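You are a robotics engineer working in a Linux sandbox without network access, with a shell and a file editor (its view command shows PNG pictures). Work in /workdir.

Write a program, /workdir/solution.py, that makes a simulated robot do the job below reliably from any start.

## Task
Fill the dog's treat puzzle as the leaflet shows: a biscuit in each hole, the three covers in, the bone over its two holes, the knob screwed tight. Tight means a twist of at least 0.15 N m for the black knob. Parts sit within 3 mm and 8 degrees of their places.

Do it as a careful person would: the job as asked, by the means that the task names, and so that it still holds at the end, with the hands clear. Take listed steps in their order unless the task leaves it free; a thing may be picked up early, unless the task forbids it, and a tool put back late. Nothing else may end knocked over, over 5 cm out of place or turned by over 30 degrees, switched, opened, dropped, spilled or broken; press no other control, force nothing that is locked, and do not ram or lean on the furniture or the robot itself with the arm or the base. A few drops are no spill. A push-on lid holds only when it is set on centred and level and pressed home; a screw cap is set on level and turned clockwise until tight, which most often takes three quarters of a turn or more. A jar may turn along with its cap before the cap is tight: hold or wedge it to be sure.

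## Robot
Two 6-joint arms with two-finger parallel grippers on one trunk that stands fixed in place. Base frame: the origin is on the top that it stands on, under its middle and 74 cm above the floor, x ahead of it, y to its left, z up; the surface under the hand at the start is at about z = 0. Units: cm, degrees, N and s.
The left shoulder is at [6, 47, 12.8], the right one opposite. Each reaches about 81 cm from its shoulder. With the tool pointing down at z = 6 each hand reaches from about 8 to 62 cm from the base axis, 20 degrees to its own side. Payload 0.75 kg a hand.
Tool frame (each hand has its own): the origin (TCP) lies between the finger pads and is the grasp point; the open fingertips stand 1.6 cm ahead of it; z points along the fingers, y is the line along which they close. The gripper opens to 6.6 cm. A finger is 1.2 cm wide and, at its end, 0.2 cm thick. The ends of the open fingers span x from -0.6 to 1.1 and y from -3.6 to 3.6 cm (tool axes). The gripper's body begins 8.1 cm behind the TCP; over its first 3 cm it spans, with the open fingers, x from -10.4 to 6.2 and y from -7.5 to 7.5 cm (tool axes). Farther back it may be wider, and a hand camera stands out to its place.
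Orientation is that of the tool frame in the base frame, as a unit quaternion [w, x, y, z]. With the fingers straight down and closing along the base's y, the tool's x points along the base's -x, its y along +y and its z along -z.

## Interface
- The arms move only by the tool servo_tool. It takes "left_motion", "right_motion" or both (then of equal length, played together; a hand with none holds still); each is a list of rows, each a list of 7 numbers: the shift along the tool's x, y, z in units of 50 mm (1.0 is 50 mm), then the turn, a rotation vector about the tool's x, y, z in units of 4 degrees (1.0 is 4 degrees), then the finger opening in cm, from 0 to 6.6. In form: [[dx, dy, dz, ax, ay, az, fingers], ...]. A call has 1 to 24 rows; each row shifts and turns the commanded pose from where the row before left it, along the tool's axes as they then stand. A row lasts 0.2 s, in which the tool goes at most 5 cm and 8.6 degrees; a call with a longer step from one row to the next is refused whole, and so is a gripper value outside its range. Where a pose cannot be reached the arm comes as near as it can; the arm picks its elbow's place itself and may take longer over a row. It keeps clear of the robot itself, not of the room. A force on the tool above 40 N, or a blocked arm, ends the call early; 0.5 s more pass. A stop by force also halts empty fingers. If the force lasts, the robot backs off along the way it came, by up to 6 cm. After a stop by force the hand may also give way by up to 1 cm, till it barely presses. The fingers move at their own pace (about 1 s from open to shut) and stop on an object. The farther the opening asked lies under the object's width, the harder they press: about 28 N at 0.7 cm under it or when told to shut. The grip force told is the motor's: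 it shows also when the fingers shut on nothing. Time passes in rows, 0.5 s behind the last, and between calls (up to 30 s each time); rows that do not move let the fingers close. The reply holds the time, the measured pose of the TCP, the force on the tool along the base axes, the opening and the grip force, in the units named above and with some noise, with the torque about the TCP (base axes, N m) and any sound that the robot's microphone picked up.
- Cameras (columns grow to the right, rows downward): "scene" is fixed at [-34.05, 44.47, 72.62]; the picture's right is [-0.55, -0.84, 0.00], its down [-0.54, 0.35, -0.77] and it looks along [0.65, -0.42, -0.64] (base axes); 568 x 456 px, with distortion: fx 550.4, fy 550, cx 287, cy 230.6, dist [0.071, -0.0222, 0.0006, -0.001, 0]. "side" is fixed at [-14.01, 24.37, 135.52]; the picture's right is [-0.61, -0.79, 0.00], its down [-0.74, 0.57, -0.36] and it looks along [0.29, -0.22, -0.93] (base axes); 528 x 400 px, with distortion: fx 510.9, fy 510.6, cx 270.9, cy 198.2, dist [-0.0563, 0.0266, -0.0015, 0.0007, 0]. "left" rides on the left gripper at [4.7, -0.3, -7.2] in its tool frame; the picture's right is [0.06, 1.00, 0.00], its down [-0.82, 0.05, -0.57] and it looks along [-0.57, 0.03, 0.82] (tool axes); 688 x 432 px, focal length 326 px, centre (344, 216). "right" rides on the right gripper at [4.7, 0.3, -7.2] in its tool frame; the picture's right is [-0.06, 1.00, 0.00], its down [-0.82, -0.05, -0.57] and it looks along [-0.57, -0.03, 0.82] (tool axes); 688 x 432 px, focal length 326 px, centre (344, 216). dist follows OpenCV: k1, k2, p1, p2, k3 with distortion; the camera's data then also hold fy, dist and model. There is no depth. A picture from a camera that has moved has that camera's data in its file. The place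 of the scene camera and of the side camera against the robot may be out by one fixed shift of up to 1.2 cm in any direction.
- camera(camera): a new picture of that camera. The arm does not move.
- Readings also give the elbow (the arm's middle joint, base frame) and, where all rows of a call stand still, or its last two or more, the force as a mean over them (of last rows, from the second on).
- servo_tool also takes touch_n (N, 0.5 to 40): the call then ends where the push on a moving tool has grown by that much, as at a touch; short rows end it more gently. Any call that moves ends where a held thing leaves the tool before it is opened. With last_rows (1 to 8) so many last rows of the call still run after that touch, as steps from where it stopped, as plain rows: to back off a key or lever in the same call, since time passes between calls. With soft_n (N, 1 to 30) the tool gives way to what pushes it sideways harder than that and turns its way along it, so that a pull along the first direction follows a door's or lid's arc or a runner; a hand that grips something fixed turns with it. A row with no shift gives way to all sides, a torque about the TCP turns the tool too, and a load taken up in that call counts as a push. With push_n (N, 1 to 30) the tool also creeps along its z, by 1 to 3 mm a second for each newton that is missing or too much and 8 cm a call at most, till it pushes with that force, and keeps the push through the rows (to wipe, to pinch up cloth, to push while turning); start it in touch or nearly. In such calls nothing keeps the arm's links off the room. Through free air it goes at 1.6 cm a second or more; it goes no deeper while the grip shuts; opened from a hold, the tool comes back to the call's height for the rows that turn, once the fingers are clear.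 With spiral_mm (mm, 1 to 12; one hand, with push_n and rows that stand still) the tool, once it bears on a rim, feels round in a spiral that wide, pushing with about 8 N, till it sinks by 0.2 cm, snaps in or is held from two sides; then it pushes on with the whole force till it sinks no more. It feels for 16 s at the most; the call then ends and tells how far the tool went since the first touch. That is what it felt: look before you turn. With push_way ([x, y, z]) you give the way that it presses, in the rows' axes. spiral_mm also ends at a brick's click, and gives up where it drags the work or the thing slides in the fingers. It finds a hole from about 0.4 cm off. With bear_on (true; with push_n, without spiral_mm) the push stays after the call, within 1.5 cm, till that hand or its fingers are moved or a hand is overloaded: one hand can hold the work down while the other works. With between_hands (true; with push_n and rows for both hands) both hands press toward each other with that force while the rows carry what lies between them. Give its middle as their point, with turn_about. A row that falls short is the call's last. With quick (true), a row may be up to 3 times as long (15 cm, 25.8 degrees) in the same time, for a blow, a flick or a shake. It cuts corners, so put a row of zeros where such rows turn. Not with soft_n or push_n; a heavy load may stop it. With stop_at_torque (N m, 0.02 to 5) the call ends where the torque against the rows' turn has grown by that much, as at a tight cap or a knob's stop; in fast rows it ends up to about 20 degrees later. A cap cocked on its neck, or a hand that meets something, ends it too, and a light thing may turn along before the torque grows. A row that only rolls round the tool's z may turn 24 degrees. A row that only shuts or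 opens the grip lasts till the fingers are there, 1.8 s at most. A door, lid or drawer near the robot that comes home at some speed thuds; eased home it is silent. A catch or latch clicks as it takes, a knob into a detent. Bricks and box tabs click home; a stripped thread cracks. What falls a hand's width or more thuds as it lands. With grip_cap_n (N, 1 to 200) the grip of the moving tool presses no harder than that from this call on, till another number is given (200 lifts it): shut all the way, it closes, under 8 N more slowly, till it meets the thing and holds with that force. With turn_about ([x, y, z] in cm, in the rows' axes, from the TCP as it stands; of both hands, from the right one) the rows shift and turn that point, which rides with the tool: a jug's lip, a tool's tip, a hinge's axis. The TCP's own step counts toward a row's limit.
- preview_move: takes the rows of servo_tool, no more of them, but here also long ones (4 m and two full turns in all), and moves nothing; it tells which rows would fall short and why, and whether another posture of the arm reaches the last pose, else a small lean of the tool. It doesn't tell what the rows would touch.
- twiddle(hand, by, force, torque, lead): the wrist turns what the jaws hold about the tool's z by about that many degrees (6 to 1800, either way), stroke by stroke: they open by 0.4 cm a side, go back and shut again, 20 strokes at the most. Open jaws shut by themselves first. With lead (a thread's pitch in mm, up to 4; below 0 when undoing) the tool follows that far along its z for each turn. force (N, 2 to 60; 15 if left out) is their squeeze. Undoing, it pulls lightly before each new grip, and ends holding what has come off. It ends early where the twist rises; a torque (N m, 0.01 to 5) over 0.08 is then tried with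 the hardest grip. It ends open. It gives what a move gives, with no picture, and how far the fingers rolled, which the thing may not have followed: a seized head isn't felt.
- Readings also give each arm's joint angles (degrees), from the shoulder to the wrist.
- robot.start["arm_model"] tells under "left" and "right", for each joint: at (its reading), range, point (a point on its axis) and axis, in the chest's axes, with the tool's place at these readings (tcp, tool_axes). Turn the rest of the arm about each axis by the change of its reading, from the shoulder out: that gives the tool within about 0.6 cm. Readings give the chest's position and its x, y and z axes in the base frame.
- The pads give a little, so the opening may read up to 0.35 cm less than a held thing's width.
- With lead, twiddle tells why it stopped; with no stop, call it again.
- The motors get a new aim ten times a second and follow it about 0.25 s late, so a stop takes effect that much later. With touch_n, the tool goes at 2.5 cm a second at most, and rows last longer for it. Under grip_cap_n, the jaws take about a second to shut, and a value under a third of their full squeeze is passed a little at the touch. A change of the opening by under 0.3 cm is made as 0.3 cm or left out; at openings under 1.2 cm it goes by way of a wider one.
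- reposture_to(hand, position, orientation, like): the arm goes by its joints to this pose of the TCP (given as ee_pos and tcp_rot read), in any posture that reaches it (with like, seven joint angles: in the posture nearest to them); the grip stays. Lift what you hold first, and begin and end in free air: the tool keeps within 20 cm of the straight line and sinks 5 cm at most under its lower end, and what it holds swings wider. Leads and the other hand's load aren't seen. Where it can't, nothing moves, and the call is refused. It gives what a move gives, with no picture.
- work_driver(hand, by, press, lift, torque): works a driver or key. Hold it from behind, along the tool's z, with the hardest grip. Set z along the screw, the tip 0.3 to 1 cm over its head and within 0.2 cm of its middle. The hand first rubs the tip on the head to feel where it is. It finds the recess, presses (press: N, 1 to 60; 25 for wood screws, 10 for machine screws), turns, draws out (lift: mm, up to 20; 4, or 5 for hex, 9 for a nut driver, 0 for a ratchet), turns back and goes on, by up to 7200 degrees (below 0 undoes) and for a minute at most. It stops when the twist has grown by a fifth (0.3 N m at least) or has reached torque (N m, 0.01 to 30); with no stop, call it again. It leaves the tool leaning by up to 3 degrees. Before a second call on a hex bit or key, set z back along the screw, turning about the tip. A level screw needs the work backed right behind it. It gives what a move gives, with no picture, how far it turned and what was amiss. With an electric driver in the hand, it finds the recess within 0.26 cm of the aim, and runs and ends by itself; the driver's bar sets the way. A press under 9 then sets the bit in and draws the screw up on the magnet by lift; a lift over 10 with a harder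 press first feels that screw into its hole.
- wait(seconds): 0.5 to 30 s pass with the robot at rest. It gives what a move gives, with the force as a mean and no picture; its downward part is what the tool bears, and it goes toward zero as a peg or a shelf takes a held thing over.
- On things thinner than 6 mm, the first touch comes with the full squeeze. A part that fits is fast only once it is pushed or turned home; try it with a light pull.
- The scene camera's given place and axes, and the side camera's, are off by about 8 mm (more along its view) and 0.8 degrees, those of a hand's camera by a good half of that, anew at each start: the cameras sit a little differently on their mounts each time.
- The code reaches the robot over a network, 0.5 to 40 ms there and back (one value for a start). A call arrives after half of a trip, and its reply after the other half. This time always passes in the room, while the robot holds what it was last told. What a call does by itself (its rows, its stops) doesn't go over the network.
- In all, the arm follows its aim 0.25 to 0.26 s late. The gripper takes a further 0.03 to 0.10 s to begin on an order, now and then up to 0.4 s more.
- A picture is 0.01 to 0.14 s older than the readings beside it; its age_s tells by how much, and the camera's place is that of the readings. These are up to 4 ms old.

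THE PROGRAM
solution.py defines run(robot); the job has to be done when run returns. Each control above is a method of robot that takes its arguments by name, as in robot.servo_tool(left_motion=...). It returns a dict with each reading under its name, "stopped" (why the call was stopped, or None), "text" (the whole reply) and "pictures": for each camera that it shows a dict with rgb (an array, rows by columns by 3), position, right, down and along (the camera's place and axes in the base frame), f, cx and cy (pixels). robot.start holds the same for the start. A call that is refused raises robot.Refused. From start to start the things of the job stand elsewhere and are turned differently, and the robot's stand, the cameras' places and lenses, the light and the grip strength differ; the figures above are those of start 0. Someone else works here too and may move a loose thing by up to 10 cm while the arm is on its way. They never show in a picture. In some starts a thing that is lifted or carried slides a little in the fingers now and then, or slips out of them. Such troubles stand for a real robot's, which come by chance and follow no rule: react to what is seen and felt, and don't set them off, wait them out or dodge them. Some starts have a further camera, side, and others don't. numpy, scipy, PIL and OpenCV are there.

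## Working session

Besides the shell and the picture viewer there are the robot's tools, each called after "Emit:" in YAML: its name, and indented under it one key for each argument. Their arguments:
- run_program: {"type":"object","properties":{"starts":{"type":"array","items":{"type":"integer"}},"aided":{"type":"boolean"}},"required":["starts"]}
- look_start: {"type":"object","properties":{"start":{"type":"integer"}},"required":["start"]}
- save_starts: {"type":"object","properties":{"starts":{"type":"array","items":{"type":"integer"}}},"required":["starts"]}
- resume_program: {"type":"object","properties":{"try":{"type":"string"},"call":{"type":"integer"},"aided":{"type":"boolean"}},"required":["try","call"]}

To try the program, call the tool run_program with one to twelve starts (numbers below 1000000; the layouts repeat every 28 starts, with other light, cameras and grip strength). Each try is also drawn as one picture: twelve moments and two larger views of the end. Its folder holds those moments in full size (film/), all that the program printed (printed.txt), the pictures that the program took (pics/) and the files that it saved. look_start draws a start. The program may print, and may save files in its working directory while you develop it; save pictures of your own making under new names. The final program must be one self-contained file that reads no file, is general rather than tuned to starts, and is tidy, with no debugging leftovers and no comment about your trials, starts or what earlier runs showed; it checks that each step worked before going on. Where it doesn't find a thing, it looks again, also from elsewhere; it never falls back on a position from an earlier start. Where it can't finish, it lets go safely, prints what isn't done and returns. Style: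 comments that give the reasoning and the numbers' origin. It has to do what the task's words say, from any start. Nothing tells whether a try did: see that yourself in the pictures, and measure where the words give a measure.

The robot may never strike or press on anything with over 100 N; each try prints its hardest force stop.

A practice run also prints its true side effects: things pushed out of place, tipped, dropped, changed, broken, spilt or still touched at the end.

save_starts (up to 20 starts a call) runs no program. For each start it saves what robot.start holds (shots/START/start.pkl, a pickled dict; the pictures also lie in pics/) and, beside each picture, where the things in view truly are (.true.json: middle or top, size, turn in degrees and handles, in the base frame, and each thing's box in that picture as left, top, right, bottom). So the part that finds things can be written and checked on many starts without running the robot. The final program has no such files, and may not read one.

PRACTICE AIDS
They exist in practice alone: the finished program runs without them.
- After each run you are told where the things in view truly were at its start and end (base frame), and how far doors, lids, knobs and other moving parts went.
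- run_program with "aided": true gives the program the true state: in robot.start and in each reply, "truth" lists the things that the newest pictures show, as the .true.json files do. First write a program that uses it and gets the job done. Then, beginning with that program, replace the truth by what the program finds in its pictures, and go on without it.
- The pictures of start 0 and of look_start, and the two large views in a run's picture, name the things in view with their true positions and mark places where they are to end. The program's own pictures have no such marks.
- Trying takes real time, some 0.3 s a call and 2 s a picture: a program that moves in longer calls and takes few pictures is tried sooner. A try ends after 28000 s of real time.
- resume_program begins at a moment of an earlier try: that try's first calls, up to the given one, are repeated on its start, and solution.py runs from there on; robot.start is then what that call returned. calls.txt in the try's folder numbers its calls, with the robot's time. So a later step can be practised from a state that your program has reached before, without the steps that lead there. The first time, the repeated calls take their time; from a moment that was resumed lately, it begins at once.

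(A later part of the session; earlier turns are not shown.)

```bash
cd /workdir; ls dev dev/src; wc dev/src/*
```

```text
dev:
G.pkl
XS.pkl
XS_old.pkl
__pycache__
bfit0.pkl
bfit1.pkl
boardba.py
cal_017.6.pkl
colstat.py
dbg.py
e1.py
e2.py
ed.py
exp.py
explore_lib.py
geo0.py
harness.py
kin.py
lib.py
load.py
loader.py
loader_exp.py
mkst.py
mont.py
plot.py
shifts018.pkl
src
summ.py
t1.py
t2.py
t3.py
t4.py
t5.py
t6.py
t6b.py
t7.py
tau018.pkl
u1.py
u10.py
u11.py
u12.py
u13.py
u14.py
u15.py
u16.py
u17.py
u2.py
u3.py
u4.py
u5.py
u6.py
u7.py
u8.py
u9.py
v1.py
v2.py
v3.py
v4.py
v5.py
v6.py
v7.py
v8.py
v9.py
vis.py
w1.py
w10.py
w11.py
w12.py
w13.py
w14.py
w15.py
w16.py
w17.py
w18.py
w2.py
w3.py
w4.py
w5.py
w6.py
w7.py
w8.py
w9.py
xlib.py

dev/src:
10_geometry.py
20_shapes.py
25_things.py
30_vision.py
40_arm.py
50_calibration.py
60_scene.py
70_plan.py
80_job.py
  152   586  4844 dev/src/10_geometry.py
  154   930  8005 dev/src/20_shapes.py
  139   893  6642 dev/src/25_things.py
  224  1501 11815 dev/src/30_vision.py
  190  1075  8820 dev/src/40_arm.py
   87   538  4599 dev/src/50_calibration.py
  225  1453 12068 dev/src/60_scene.py
  162  1125  8260 dev/src/70_plan.py
  491  2612 23367 dev/src/80_job.py
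 1824 10713 88420 total
```

```bash
cd /workdir/dev/src; cat 10_geometry.py 20_shapes.py
```

```text
import copy
import functools
import itertools

import cv2
import numpy as np
from numpy.linalg import inv, norm
from scipy.optimize import least_squares
from scipy.spatial.transform import Rotation

# ---------------------------------------------------------------------------
# Rigid motions. Lengths are in cm and angles in degrees throughout.
# ---------------------------------------------------------------------------

UP = np.array([0.0, 0.0, 1.0])


def rot_x(angle):
    c, s = np.cos(np.radians(angle)), np.sin(np.radians(angle))
    return np.array([[1, 0, 0], [0, c, -s], [0, s, c]])


def rot_y(angle):
    c, s = np.cos(np.radians(angle)), np.sin(np.radians(angle))
    return np.array([[c, 0, s], [0, 1, 0], [-s, 0, c]])


def rot_z(angle):
    c, s = np.cos(np.radians(angle)), np.sin(np.radians(angle))
    return np.array([[c, -s, 0], [s, c, 0], [0, 0, 1]])


def rot_from_vector(vector):
    return cv2.Rodrigues(np.radians(np.asarray(vector, float)))[0]


def vector_from_rot(rot):
    return np.degrees(Rotation.from_matrix(rot).as_rotvec())


def pose(rot=np.eye(3), place=(0, 0, 0)):
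    result = np.eye(4)
    result[:3, :3], result[:3, 3] = rot, place
    return result


def upright(x, y, z=0.0, yaw=0.0):
    return pose(rot_z(yaw), (x, y, z))


def moved(frame, shift):
    """The pose shifted along the base axes."""
    return pose(frame[:3, :3], frame[:3, 3] + shift)


def carry(frame, points):
    return np.asarray(points) @ frame[:3, :3].T + frame[:3, 3]


def nudged(frame, step):
    """The pose after a step (shift, rotation vector) in its own axes."""
    return frame @ pose(rot_from_vector(step[3:]), step[:3])


def step_between(first, second):
    change = inv(first) @ second
    return np.r_[change[:3, 3], vector_from_rot(change[:3, :3])]


def yaw_of(frame):
    return np.degrees(np.arctan2(frame[1, 0] - frame[0, 1], frame[0, 0] + frame[1, 1]))


def lean_of(frame):
    return np.degrees(np.arccos(np.clip(frame[2, 2], -1, 1)))


def wrap(angle, period=360.0):
    return (angle + period / 2) % period - period / 2


def apart(first, second):
    """Distance of two poses, seen from above."""
    return norm(first[:2, 3] - second[:2, 3])


def ramp(value, low, high):
    return np.clip((value - low) / (high - low), 0, 1)


def unit(vectors):
    return vectors / (norm(vectors, axis=-1, keepdims=True) + 1e-12)


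# ---------------------------------------------------------------------------
# The arms. Link lengths and joint ranges are those of robot.start["arm_model"].
# ---------------------------------------------------------------------------

SHOULDER = {"left": np.array([6.0, 47.0, 12.8]), "right": np.array([6.0, -47.0, 12.8])}
UPPER_ARM = np.array([5.95, 0.0, 30.0])
FOREARM = 30.0
WRIST_TO_TCP = 19.97
JOINT_LOW = np.array([-175.0, -104.0, 2.0, -175.0, -105.0, -175.0])
JOINT_HIGH = np.array([175.0, 70.0, 178.0, 175.0, 126.0, 175.0])


def arm_chain(side, q):
    """Elbow, wrist and tool pose at the joint angles q."""
    upper = rot_z(q[0]) @ rot_y(q[1])
    fore = upper @ rot_y(q[2])
    tool = fore @ rot_z(q[3]) @ rot_y(q[4]) @ rot_z(q[5])
    elbow = SHOULDER[side] + upper @ UPPER_ARM
    wrist = elbow + FOREARM * fore[:, 2]
    return elbow, wrist, pose(tool, wrist + WRIST_TO_TCP * tool[:, 2])


def forward(side, q):
    return arm_chain(side, q)[2]


def point_rates(side, q, point=(0, 0, 0)):
    """How far a point of the tool goes for a degree of each joint (3 x 6)."""
    here = carry(forward(side, q), point)
    return np.array([carry(forward(side, q + change), point) - here for change in 0.01 * np.eye(6)]).T / 0.01


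def backward(side, tool):
    """Joint angles (elbow up) for a tool pose, or None where it is out of reach."""
    wrist = tool[:3, 3] - WRIST_TO_TCP * tool[:3, 2] - SHOULDER[side]
    upper, crank = norm(UPPER_ARM), np.arctan2(UPPER_ARM[0], UPPER_ARM[2])
    cosine = (wrist @ wrist - upper**2 - FOREARM**2) / (2 * upper * FOREARM)
    if abs(cosine) > 1:
        return None
    bend = np.arccos(cosine)
    pitch = np.arctan2(norm(wrist[:2]), wrist[2])
    pitch -= np.arctan2(FOREARM * np.sin(bend), upper + FOREARM * cosine)
    q = np.degrees([np.arctan2(wrist[1], wrist[0]), pitch - crank, bend + crank])
    rest = (rot_z(q[0]) @ rot_y(q[1] + q[2])).T @ tool[:3, :3]
    hand = [np.arctan2(rest[1, 2], rest[0, 2]), np.arccos(np.clip(rest[2, 2], -1, 1)),
            np.arctan2(rest[2, 1], -rest[2, 0])]
    return np.r_[q, np.degrees(hand)]


def hand_pose(place, yaw, tilt=0.0):
    """Fingers down and closing level; tilt swings them forward, towards the heading yaw."""
    return pose(rot_z(yaw) @ rot_y(180 - tilt), place)


def heading(side, place):
    """The yaw at which the hand faces away from its shoulder."""
    away = np.asarray(place)[:2] - SHOULDER[side][:2]
    return np.degrees(np.arctan2(away[1], away[0]))
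# ---------------------------------------------------------------------------
# Shapes of the things, as the edges that a camera sees of them. The sizes were
# measured in close-up pictures. A part's origin is the middle of its underside.
# ---------------------------------------------------------------------------


def circle(radius, centre=(0, 0), count=36):
    turn = np.linspace(0, 2 * np.pi, count, endpoint=False)
    return np.c_[np.cos(turn), np.sin(turn)] * radius + centre


def rectangle(half_x, half_y):
    return np.array([[1, 1], [-1, 1], [-1, -1], [1, -1]]) * (half_x, half_y)


def blunt_triangle(to_side, to_corner):
    """Equilateral with cut corners, one of which points along +y."""
    half = (2 * to_side - to_corner) / np.sqrt(3)
    corner = np.array([[half, to_corner], [-half, to_corner]])
    return np.vstack([corner @ rot_z(turn)[:2, :2].T for turn in (0, 120, 240)])


def along_loop(loop, count):
    """Evenly spread points of an anticlockwise loop, and the outward normals there."""
    sides = np.roll(loop, -1, 0) - loop
    starts = np.r_[0, np.cumsum(norm(sides, axis=1))]
    way = (np.arange(count) + 0.5) / count * starts[-1]
    side = np.searchsorted(starts, way) - 1
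    along = unit(sides)[side]
    return loop[side] + along * (way - starts[side])[:, None], along[:, ::-1] * (1, -1)


def at_height(flat, height):
    return np.c_[flat, np.full(len(flat), height)]


class Shape:
    """Convex solids, and points on their edges and on marks on their faces.

    Each point knows the two faces that meet there. Where just one of them faces
    the camera it lies on the outline, at which the solid's colour ends. Where
    both do it lies on a crease, which shows as a step in shading.
    """

    def __init__(self):
        self.solids, self.colours, self.samples = [], [], {}

    def _add(self, colour, point, along, out, faces, crease=False, mark=False):
        if colour not in self.colours:
            self.colours.append(colour)
        count = len(point)
        new = dict(point=point, along=along, out=out,
                   first=np.broadcast_to(faces[0], (count, 3)),
                   second=np.broadcast_to(faces[1], (count, 3)),
                   colour=np.full(count, self.colours.index(colour)),
                   crease=np.full(count, crease), mark=np.full(count, mark),
                   solid=np.full(count, len(self.solids) - 1))
        self.samples = {key: np.concatenate([self.samples.get(key, value[:0]), value])
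                        for key, value in new.items()}

    def solid(self, colour, loop, profile, count, creases=()):
        """A prism on the loop; profile lists (inset, height) from the bottom up."""
        sides = unit(np.roll(loop, -1, 0) - loop)[:, ::-1] * (1, -1)
        before = np.roll(sides, 1, 0)
        mitre = (sides + before) / (1 + (sides * before).sum(1))[:, None]
        rings = [at_height(loop - inset * mitre, height) for inset, height in profile]
        slopes = unit(np.diff(np.array(profile, float), axis=0))[:, ::-1]
        slopes = np.vstack([(0, -1), slopes, (0, 1)])

        def face(outward, level):
            return at_height(outward * slopes[level, 0], slopes[level, 1])

        normals = np.vstack([face(sides, level) for level in range(len(slopes))])
        limits = (normals * np.vstack(rings[:1] + rings)).sum(1)
        distinct = slice(len(loop) - 1, 1 - len(loop))  # the two end faces come once per side
        self.solids.append((normals[distinct], limits[distinct], np.vstack(rings)))
        if colour is None:
            return self
        for level, ring in enumerate(rings):
            flat, outward = along_loop(ring[:, :2], count)
            faces = face(outward, level), face(outward, level + 1)
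            self._add(colour, at_height(flat, ring[0, 2]), at_height(outward[:, ::-1] * (-1, 1), 0),
                      faces[0] + faces[1], faces, crease=level in creases)
        for level in range(1, len(rings)):
            rise = rings[level] - rings[level - 1]
            faces = face(sides, level), face(before, level)
            for share in (0.25, 0.5, 0.75) if rise[0, 2] > 0.5 else ():
                self._add(colour, rings[level - 1] + share * rise, unit(rise), faces[0] + faces[1], faces)
        return self

    def mark(self, loop, height, count, cone=0.0):
        """A dark patch or hole on an upper face; with a cone it shows from steeply above only."""
        flat, outward = along_loop(loop, count)
        faces = at_height(outward * cone, 1), at_height(-outward * cone, 1)
        self._add("dark", at_height(flat, height), at_height(outward[:, ::-1] * (-1, 1), 0),
                  at_height(outward, 0), faces, mark=True)
        return self

    def finger_edge(self, start, end, out, count):
        """An edge of a finger, which the hand's camera always sees from behind."""
        points = np.linspace(start, end, count + 4)[2:-2]
        self._add("finger", points, np.tile(unit(end - start), (count, 1)), np.tile(out, (count, 1)),
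                  (-UP, -UP), mark=True)
        return self

    def above(self, height):
        """The shape without the edges under a height, which are hidden while it sits in a hole."""
        upper = copy.copy(self)
        upper.samples = {key: value[self.samples["point"][:, 2] > height] for key, value in self.samples.items()}
        return upper

    def joined(self, other, placed):
        """This shape and another, which stands at a pose in this one's frame, as one."""
        whole, added = Shape(), dict(other.samples)
        whole.colours = self.colours + other.colours
        whole.solids = self.solids + [(*planes, corners)
                                      for planes, corners in zip(other.planes_at(placed), other.corners_at(placed))]
        added.update({key: added[key] @ placed[:3, :3].T for key in ("along", "out", "first", "second")},
                     point=carry(placed, added["point"]), colour=added["colour"] + len(self.colours),
                     solid=added["solid"] + len(self.solids))
        whole.samples = {key: np.concatenate([value, added[key]]) for key, value in self.samples.items()}
        return whole

    def corners_at(self, placed):
        return [carry(placed, corners) for _, _, corners in self.solids]

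    def planes_at(self, placed, margin=0.0):
        """Each solid, grown by the margin, as the half-spaces normals @ point < limits."""
        turned = [(normals @ placed[:3, :3].T, limits) for normals, limits, _ in self.solids]
        return [(normals, limits + normals @ placed[:3, 3] + margin) for normals, limits in turned]

    def corners(self):
        return np.vstack([solid[2] for solid in self.solids])

    def seen_from(self, eye):
        """The samples that show from the eye, which is given in the shape's frame."""
        samples = self.samples
        rays = eye - samples["point"]
        first, second = ((rays * samples[key]).sum(1) > 0 for key in ("first", "second"))
        shows = np.where(first & second, samples["crease"] | samples["mark"],
                         (first != second) & ~samples["mark"])
        for number, (normals, limits, _) in enumerate(self.solids):
            index = np.flatnonzero(shows & (samples["solid"] != number))
            # A ray is inside a convex solid between its last entry and its first exit;
            # 0.05 cm of margin also drops points that merely touch another solid.
            depth = limits + 0.05 - samples["point"][index] @ normals.T
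            rate = rays[index] @ normals.T
            cross = depth / np.where(abs(rate) < 1e-9, 1e-9, rate)
            enter = np.where(rate < -1e-9, cross, 0).max(1, initial=0)
            leave = np.where(rate >= -1e-9, cross, 1).min(1, initial=1)
            shows[index[enter < leave]] = False
        seen = {key: samples[key][shows] for key in ("point", "along", "out", "colour", "mark")}
        seen["crease"] = (first & second & samples["crease"])[shows]
        return seen
```

```bash
cd /workdir/dev/src; cat 25_things.py 30_vision.py
```

```text
FIRM = 200  # as a cap on the grip force: none, which leaves about 28 N


class Kind:
    """A sort of loose part and how it is gripped.

    colour: the map in which it is looked for. period: the turn after which it looks and fits the
    same (0 if round). width: what the fingers close on. tips: how high over its underside the
    fingertips end. squeeze: the grip force in N.
    """

    def __init__(self, name, shape, colour, period, width, tips, squeeze):
        self.name, self.shape, self.colour, self.period = name, shape, colour, period
        self.width, self.tips, self.squeeze = width, tips, squeeze
        self.height = shape.corners()[:, 2].max()
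        self.radius = norm(shape.corners()[:, :2], axis=1).max()

    def likenesses(self):
        """The turns that leave the part as it is; for a round one, every 10 degrees."""
        return np.arange(0, 360, self.period or 10)


def cover_kind(name, colour, plate, period):
    """A 0.8 cm plate with a wooden handle; the fingers take the handle's 2.1 cm head."""
    shape = Shape().solid(colour, plate, [(0, 0), (0, 0.8)], 48, creases=(1,))
    shape.solid(None, circle(0.6, count=12), [(0, 0.8), (0, 1.95)], 0)
    shape.solid("wood", circle(1.05), [(0, 1.95), (0, 3.08), (0.3, 3.4)], 24, creases=(1, 2))
    return Kind(name, shape, colour, period, width=2.1, tips=1.7, squeeze=FIRM)


def bone_shape():
    shape = Shape().solid("white", rectangle(6.4, 1.8), [(0, 0), (0, 1.6)], 90, creases=(1,))
    shape.mark(circle(0.63), 1.6, 20)
    for lobe in rectangle(6.4, 1.2):
        shape.solid("white", circle(1.5, lobe, 24), [(0, 0), (0, 1.6)], 20, creases=(1,))
    return shape


def knob_shape():
    shape = Shape().solid(None, circle(1.2, count=18), [(0, 0), (0, 0.67)], 0)
    return shape.solid("black", circle(1.59), [(0, 0.67), (0, 1.78), (0.29, 2.1)], 36, creases=(1, 2))


def biscuit_shape():
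    profile = [(0.13, 0), (0, 0.13), (0, 1.31), (0.13, 1.5)]
    return Shape().solid("biscuit", circle(1.2), profile, 32, creases=(2, 3))


# A biscuit is held by its upper part, as there is no room for fingers beside it in a hole.
BISCUIT = Kind("biscuit", biscuit_shape(), "biscuit", 0, width=2.4, tips=0.65, squeeze=12)
ROUND_COVER = cover_kind("round cover", "red", circle(2.6), 0)
SQUARE_COVER = cover_kind("square cover", "blue", rectangle(2.4, 2.4), 90)
TRIANGLE_COVER = cover_kind("triangle cover", "green", blunt_triangle(2.0, 2.95), 120)
BONE = Kind("bone", bone_shape(), "white", 180, width=3.6, tips=0.5, squeeze=FIRM)
KNOB = Kind("knob", knob_shape(), "black", 0, width=3.2, tips=0.75, squeeze=FIRM)
KINDS = (ROUND_COVER, SQUARE_COVER, TRIANGLE_COVER, BONE, KNOB, BISCUIT)

# The board's frame has its origin in the middle of the top face, x along its length and y
# towards the stud. Holes and recesses have a 0.15 cm chamfer.
BOARD_TOP = 3.5
RECESS_DEPTH = 0.8
HOLE_DEPTH = 2.45
PLAIN_HOLES = ((-4.8, 5.0), (4.8, 5.0))
STUD = (0.0, 5.0)
STUD_HEIGHT = 2.9
THREAD_START = 2.33  # the knob slides down to here
PITCH = 0.125  # an M8 thread
RECESSES = {ROUND_COVER: ((-9.2, -4.2), circle(2.7)),
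            SQUARE_COVER: ((0.0, -4.2), rectangle(2.5, 2.5)),
            TRIANGLE_COVER: ((9.2, -4.8), blunt_triangle(2.1, 3.05))}


def board_shape():
    quarters = [circle(1.8, corner, 16)[np.arange(4 * k, 4 * k + 5) % 16]
                for k, corner in enumerate(rectangle(12.7, 7.7))]
    shape = Shape().solid("wood", np.vstack(quarters), [(0, -3.2), (0, 0)], 130, creases=(1,))
    for hole in PLAIN_HOLES:
        shape.mark(circle(1.5, hole), -0.15, 28)
    for centre, outline in RECESSES.values():
        shape.mark(outline + centre, -0.15, 32).mark(circle(1.5, centre), -RECESS_DEPTH, 24, cone=1.0)
    for sign in (-1, 1):  # the two printed paws
        paw = upright(11.2 * sign, 4.95, 0, -20 * sign)
        blots = [(circle(1) * (0.68, 0.62), 12)]
        blots += [(circle(1) * (0.28, 0.37) + toe, 6)
                  for toe in ((0.42, 1.47), (-0.42, 1.47), (1.07, 0.81), (-1.07, 0.81))]
        for loop, count in blots:
            shape.mark(carry(paw, at_height(loop, 0))[:, :2], 0, count)
    return shape.solid(None, circle(0.57, STUD, 10), [(0, 0), (0, STUD_HEIGHT)], 0)


BOARD = board_shape()

# The leaflet is an A3 sheet on a stand. Its frame lies on the table under the middle of the
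# sheet's lower edge, with x pointing away from the reader; the sheet leans back by 27 degrees.
SHEET = Shape().solid("white", rectangle(14.85, 21.0), [(0, -0.05), (0, 0)], 120)
SHEET_IN_LEAFLET = pose(rot_y(-63), rot_y(-63) @ (14.85, 0, 0))
LEAFLET = Shape().solid(None, np.array([[0, 0], [19.3, 0], [13.5, 26.5]]), [(0, -21), (0, 21)], 0)
LEAFLET_UPRIGHT = pose(rot_x(90))

# The fingers in the tool frame, as the hand cameras show them: (x, y beyond the gap, z).
FINGER_OUTLINE = np.array([[1.72, 2.16, -2.7], [0.82, 0.18, 1.79], [0.82, 0.0, 1.79],
                           [-0.17, 0.0, 1.79], [-1.9, 0.48, -3.0]])
FINGER_HULL = np.array([[0.82, 0.0, 1.79], [-0.17, 0.0, 1.79], [0.82, 0.2, 1.79], [-0.17, 0.2, 1.79],
                        [1.0, 0.6, 0.85], [-0.5, 0.6, 0.85], [1.2, 1.0, -0.1], [-0.85, 1.0, -0.1],
                        [1.4, 1.4, -1.0], [-1.2, 1.4, -1.0], [1.8, 2.3, -3.0], [-1.9, 2.3, -3.0],
                        [2.3, 3.6, -5.0], [-2.6, 3.6, -5.0]])
PAD = np.array([0.3, 0.0, 1.39])  # middle of the grip, 0.4 cm behind the fingertips
OPEN = 6.6


def both_fingers(points, gap):
    return [(points + (0, gap / 2, 0)) * (1, sign, 1) for sign in (1, -1)]


def finger_shape(gap):
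    shape = Shape()
    for sign, (back, outer, near, far, root) in zip((1, -1), both_fingers(FINGER_OUTLINE, gap)):
        shape.finger_edge(0.6 * back + 0.4 * outer, outer, (0, sign, 1), 14)
        shape.finger_edge(near, far, (0, -sign, 0), 6).finger_edge(far, root, (0, -sign, 0), 16)
    return shape


def finger_screens(gap):
    """Two convex pieces per finger that cover what it hides, out to the picture's border."""
    inner = np.array([[-2.98, 0.78, -6.0]])
    wedge = np.vstack([FINGER_OUTLINE, inner])
    flank = np.vstack([FINGER_OUTLINE[:1], inner, FINGER_OUTLINE[:1] + (0, 9, 0), inner + (0, 9, 0)])
    return both_fingers(wedge, gap) + both_fingers(flank, gap)


def gripper_body():
    """Points on the gripper's body, as the robot's description gives it, and on the wrist."""
    rim = along_loop(rectangle(8.3, 7.5) + (-2.1, 0), 20)[0]
    rim = np.vstack([rim, rectangle(8.3, 7.5) + (-2.1, 0), rectangle(4, 4)])
    wrist = [at_height(circle(5.0, count=8), z) for z in (-17, -21, -25)]
    return np.vstack([at_height(rim, -8.1), at_height(rim, -13.0)] + wrist)


GRIPPER_BODY = gripper_body()
# ---------------------------------------------------------------------------
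# Pictures, and fitting a shape's pose to the edges in one.
# ---------------------------------------------------------------------------


def colour_maps(rgb):
    """For each material how much each pixel looks like it, from 0 to 1.

    The logs of red and of blue over green hardly change with light and shade.
    Typical (red, blue): table (-0.3, -0.5), wood (0.2, -0.8), biscuit (0.7, -1.2),
    covers (1.8, -0.6), (-0.7, 0.6) and (-1.0, -1.2), bone and knob (0, -0.1).
    """
    log = np.log(rgb + 8)
    red, blue, bright = log[..., 0] - log[..., 1], log[..., 2] - log[..., 1], rgb.max(2)
    dark = -1.2 * np.log(rgb[..., :2].mean(2) + 15)
    warm = ramp(-blue, 0.25, 0.45)
    grey = ramp(blue, -0.45, -0.28) * ramp(-abs(red), -0.25, -0.12)
    return {
        "dark": dark,
        "finger": np.minimum(dark, -1.2 * np.log(50)),  # without the edges between a finger's own faces
        "table": ramp(-red, 0.05, 0.18) * ramp(-blue, 0.05, 0.2),
        "wood": ramp(red, -0.15, 0.12) * warm * ramp(-red, -1.1, -0.7),
        "biscuit": ramp(red, 0.3, 0.55) * warm * ramp(-red, -1.5, -1.1),
        "red": ramp(red + 0.6 * blue, 0.15, 0.6),
        "blue": ramp(blue - 0.5 * red, 0.1, 0.55),
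        "green": ramp(-red - 0.25 * blue, 0.5, 0.9) * ramp(-blue, 0.3, 0.6),
        "white": grey * ramp(bright, 70, 150),
        "black": np.maximum(ramp(-bright, -50, -25), grey * ramp(-bright, -130, -80)),
    }


def white_balance(picture):
    """Gains that take a camera's colour cast out, going by the green of the table."""
    log = np.log(cv2.GaussianBlur(picture["rgb"].astype(np.float32), (0, 0), 1) + 8)
    red, blue = log[..., 0] - log[..., 1], log[..., 2] - log[..., 1]
    green = (red < -0.08) & (red > -0.7) & (blue < -0.15) & (log[..., 1] > 4)
    if green.mean() < 0.03:
        return np.ones(3, np.float32)
    return np.exp([-0.29 - np.median(red[green]), 0, -0.47 - np.median(blue[green])]).astype(np.float32)


def pick_pixels(image, pixels):
    pixels = pixels.astype(np.float32)
    return cv2.remap(image, pixels[..., 0], pixels[..., 1], cv2.INTER_LINEAR, borderValue=0)


class View:
    """A picture of a hand camera. `free` is 1 where nothing is known to be in the way."""

    def __init__(self, picture, camera, balance):
        rgb = cv2.GaussianBlur(picture["rgb"] * balance, (0, 0), 0.7)
        self.maps = colour_maps(rgb)
        self.shade = np.sqrt(rgb + 2)  # evens out the contrast of dark and of light things
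        self.camera = camera
        self.focal = picture["f"]
        self.centre = np.array([picture["cx"], picture["cy"]]) - 0.5
        self.free = np.ones(rgb.shape[:2], np.float32)

    def pixels(self, points):
        """Pixels of points that are given in the camera's frame."""
        return points[..., :2] / np.maximum(points[..., 2:], 0.3) * self.focal + self.centre

    def project(self, points):
        return self.pixels(carry(inv(self.camera), points))

    def on_plane(self, pixels, height):
        rays = at_height((pixels - self.centre) / self.focal, 1) @ self.camera[:3, :3].T
        eye = self.camera[:3, 3]
        return eye + rays * ((height - eye[2]) / np.minimum(rays[:, 2:], -1e-3))

    def hiding(self, solids, margin=2):
        """The same view with the convex solids (corners in the base frame) masked out."""
        other = copy.copy(self)
        other.free = self.free.copy()
        for corners in solids:
            local = carry(inv(self.camera), corners)
            if local[:, 2].max() > 0.3:
                outline = cv2.convexHull(np.round(self.pixels(local)).astype(np.int32))
                cv2.fillConvexPoly(other.free, outline, 0)
                cv2.polylines(other.free, [outline], True, 0, 2 * margin + 1)
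        return other


def project_edges(view, shape, placed):
    """The shape's visible edge points, with their pixels and outward normals in the picture."""
    relative = inv(view.camera) @ placed
    edges = shape.seen_from(inv(relative)[:3, 3])
    local = carry(relative, edges["point"])
    pixel = view.pixels(local)
    along = unit(view.pixels(local + 0.01 * edges["along"] @ relative[:3, :3].T) - pixel)
    out = view.pixels(local + 0.01 * edges["out"] @ relative[:3, :3].T) - pixel
    normal = along[:, ::-1] * (1, -1)
    edges.update(pixel=pixel, normal=normal * np.where((normal * out).sum(1) < 0, -1, 1)[:, None])
    in_view = (local[:, 2] > 1) & (abs(pixel - view.centre) < view.centre - 2).all(1)
    return {key: value[in_view] for key, value in edges.items()}


def edge_strength(view, shape, edges, offsets):
    """Along each normal, at offsets half a pixel apart: how much it looks like that edge."""
    offsets = offsets[0] + 0.5 * np.arange(-3, len(offsets) + 3)
    line = edges["pixel"][:, None] + offsets[:, None] * edges["normal"][:, None]
    aside = (edges["normal"][:, ::-1] * (1, -1))[:, None]
    lines = np.concatenate([line - aside, line, line + aside])

    def profile(image):
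        values = pick_pixels(image, lines)
        return values.reshape(3, len(line), *values.shape[1:]).mean(0)

    colour = np.choose(edges["colour"][:, None], [profile(view.maps[name]) for name in shape.colours])
    shade, free = profile(view.shade), pick_pixels(view.free, line) > 0.99
    slope = norm(shade[:, 4:-2] - shade[:, 2:-4], axis=2)
    inside, outside = colour[:, :-6], colour[:, 6:]
    step = ramp(slope, 0.1, 0.8)
    strength = np.where(edges["crease"][:, None], step * np.minimum(inside, outside) + np.maximum(inside - outside, 0),
                        inside - outside)
    free = free[:, :-6] & free[:, 6:]
    return np.clip(strength, 0, 1) * free, slope, free


def find_edges(view, shape, placed, reach):
    """Looks for each edge point within reach (pixels) of where it is expected."""
    edges = project_edges(view, shape, placed)
    if len(edges["pixel"]) < 8:
        return None
    offsets = np.arange(-reach - 2, reach + 2.1, 0.5)
    strength, slope, free = edge_strength(view, shape, edges, offsets)
    rows = np.arange(len(slope))
    best = 4 + np.argmax((strength * np.exp(-0.6 * (offsets / reach) ** 2))[:, 4:-4], 1)
    # Colour tells which edge it is, but the steepest shading tells best just where.
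    window = best[:, None] + np.arange(-3, 4)
    peak = window[rows, np.argmax(slope[rows[:, None], window], 1)]
    before, top, after = (slope[rows, peak + k] for k in (-1, 0, 1))
    fine = np.clip(0.5 * (before - after) / np.minimum(before - 2 * top + after, -1e-6), -0.5, 0.5)
    edges["found"] = edges["pixel"] + (offsets[peak] + 0.5 * fine)[:, None] * edges["normal"]
    edges["hit"] = strength[rows, best] > 0.2
    return {key: value[free[:, len(offsets) // 2]] for key, value in edges.items()}


class Fit:
    """A pose, the share and number of edge points that agree, and the information matrix."""

    def __init__(self, placed, score=0.0, count=0, information=None):
        self.pose, self.score, self.count, self.information = placed, score, count, information


def fit_shape(view, shape, expected, spread, start=None, reaches=(6, 4, 2, 2), axes=None):
    """Robust least squares on the edges. spread: how far (shift, turn) the pose may be from the
    expected one, in its own axes or in the given ones."""
    into_axes = np.eye(6) if axes is None else np.kron(np.eye(2), axes.T @ expected[:3, :3])
    prior = into_axes.T @ np.diag(1 / np.square(spread)) @ into_axes
    placed = expected if start is None else start
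    for reach in reaches:
        edges = find_edges(view, shape, placed, reach)
        if edges is None or edges["hit"].sum() < 8:
            return Fit(placed)
        point, normal, found = (edges[key][edges["hit"]] for key in ("point", "normal", "found"))
        for width in np.maximum(reach * np.array([0.8, 0.5, 0.35]), 0.9):
            relative = inv(view.camera) @ placed
            local = carry(relative, point)
            miss = ((found - view.pixels(local)) * normal).sum(1)
            pull = np.c_[normal, -(normal * local[:, :2]).sum(1) / local[:, 2]] * view.focal / local[:, 2:]
            pull = pull @ relative[:3, :3]
            rate = np.c_[pull, np.radians(np.cross(point, pull))]
            # Neighbouring points err alike, so each counts as if it were good to 1.5 pixels.
            weight = 1 / (1 + (miss / width) ** 2) ** 2 / 1.5**2
            information = rate.T @ (rate * weight[:, None])
            wanted = rate.T @ (weight * miss) - prior @ step_between(expected, placed)
            placed = nudged(placed, np.linalg.solve(information + prior, wanted))
    count = int((abs(miss) < 1.2).sum())
    return Fit(placed, count / len(edges["hit"]), count, information)


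def match_poses(view, shape, poses, radius):
    """Slides the outline of each pose over the picture by up to radius (cm); best ones first."""
    ranked = []
    for placed in poses:
        edges = project_edges(view, shape, placed)
        outline = ~edges["crease"] & ~edges["mark"]
        if outline.sum() < 8:
            continue
        keep = np.flatnonzero(outline)[:: 1 + outline.sum() // 60]
        pixel, normal, colour = (edges[key][keep] for key in ("pixel", "normal", "colour"))
        depth = carry(inv(view.camera), placed[:3, 3])[2]
        steps = np.linspace(-radius, radius, 2 * int(np.ceil(radius / max(0.13, 2 * depth / view.focal))) + 1)
        shifts = np.stack(np.meshgrid(steps, steps), -1).reshape(-1, 2)
        total = np.zeros(len(shifts))
        for number in np.unique(colour):
            at = pixel[colour == number] + shifts[:, None] * view.focal / depth
            gap = max(2.0, 0.12 * view.focal / depth) * normal[colour == number]
            image = view.maps[shape.colours[number]]
            drop = pick_pixels(image, at - gap) - pick_pixels(image, at + gap)
            total += (drop * pick_pixels(view.free, at)).sum(1)
        shift = view.camera[:3, :2] @ shifts[np.argmax(total)]
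        ranked.append((total.max() / len(keep), moved(placed, shift)))
    return [placed for _, placed in sorted(ranked, key=lambda entry: -entry[0])]


def find_board(view, spread):
    """Looks for the board anywhere in the picture; None if it is not there."""
    cell = 0.5
    xs, ys = np.arange(-25, 85, cell), np.arange(-75, 75, cell)
    ground = at_height(np.stack(np.meshgrid(xs, ys), -1).reshape(-1, 2), BOARD_TOP)
    pixels = view.project(ground).reshape(len(ys), len(xs), 2)
    wood, free = pick_pixels(view.maps["wood"], pixels), pick_pixels(view.free, pixels)
    if (wood * free).sum() * cell**2 < 30:
        return None
    # Seen from straight above, wood should fill the outline and end there, and holes be dark.
    light = -pick_pixels(view.maps["dark"], pixels)
    bright = ramp(light - np.percentile(light[wood * free > 0.5], 70), -0.9, -0.3)
    plan = (wood * (0.4 + 0.6 * bright) - 0.45) * free
    template = np.zeros((88, 88), np.float32)
    template[19:69, 9:79] = -1
    template[25:63, 15:73] = 1
    for x, y in PLAIN_HOLES + tuple(centre for centre, _ in RECESSES.values()):
        cv2.circle(template, (round(43.5 + x / cell), round(43.5 + y / cell)), 3, -2, -1)
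    peaks = []
    for yaw in range(0, 360, 6):
        turned = cv2.warpAffine(template, cv2.getRotationMatrix2D((43.5, 43.5), -yaw, 1), (88, 88))
        _, height, _, (column, row) = cv2.minMaxLoc(cv2.matchTemplate(plan, turned, cv2.TM_CCORR))
        peaks.append((height, upright(xs[column] + 43.5 * cell, ys[row] + 43.5 * cell, BOARD_TOP, yaw)))
    fits = [fit_shape(view, BOARD, placed, spread, reaches=(14, 12, 9, 6, 4, 2, 2))
            for _, placed in sorted(peaks, key=lambda peak: -peak[0])[:8]]
    best = max(fits, key=lambda fit: fit.count * fit.score)
    return best if best.score > 0.7 and best.count > 110 else None
```

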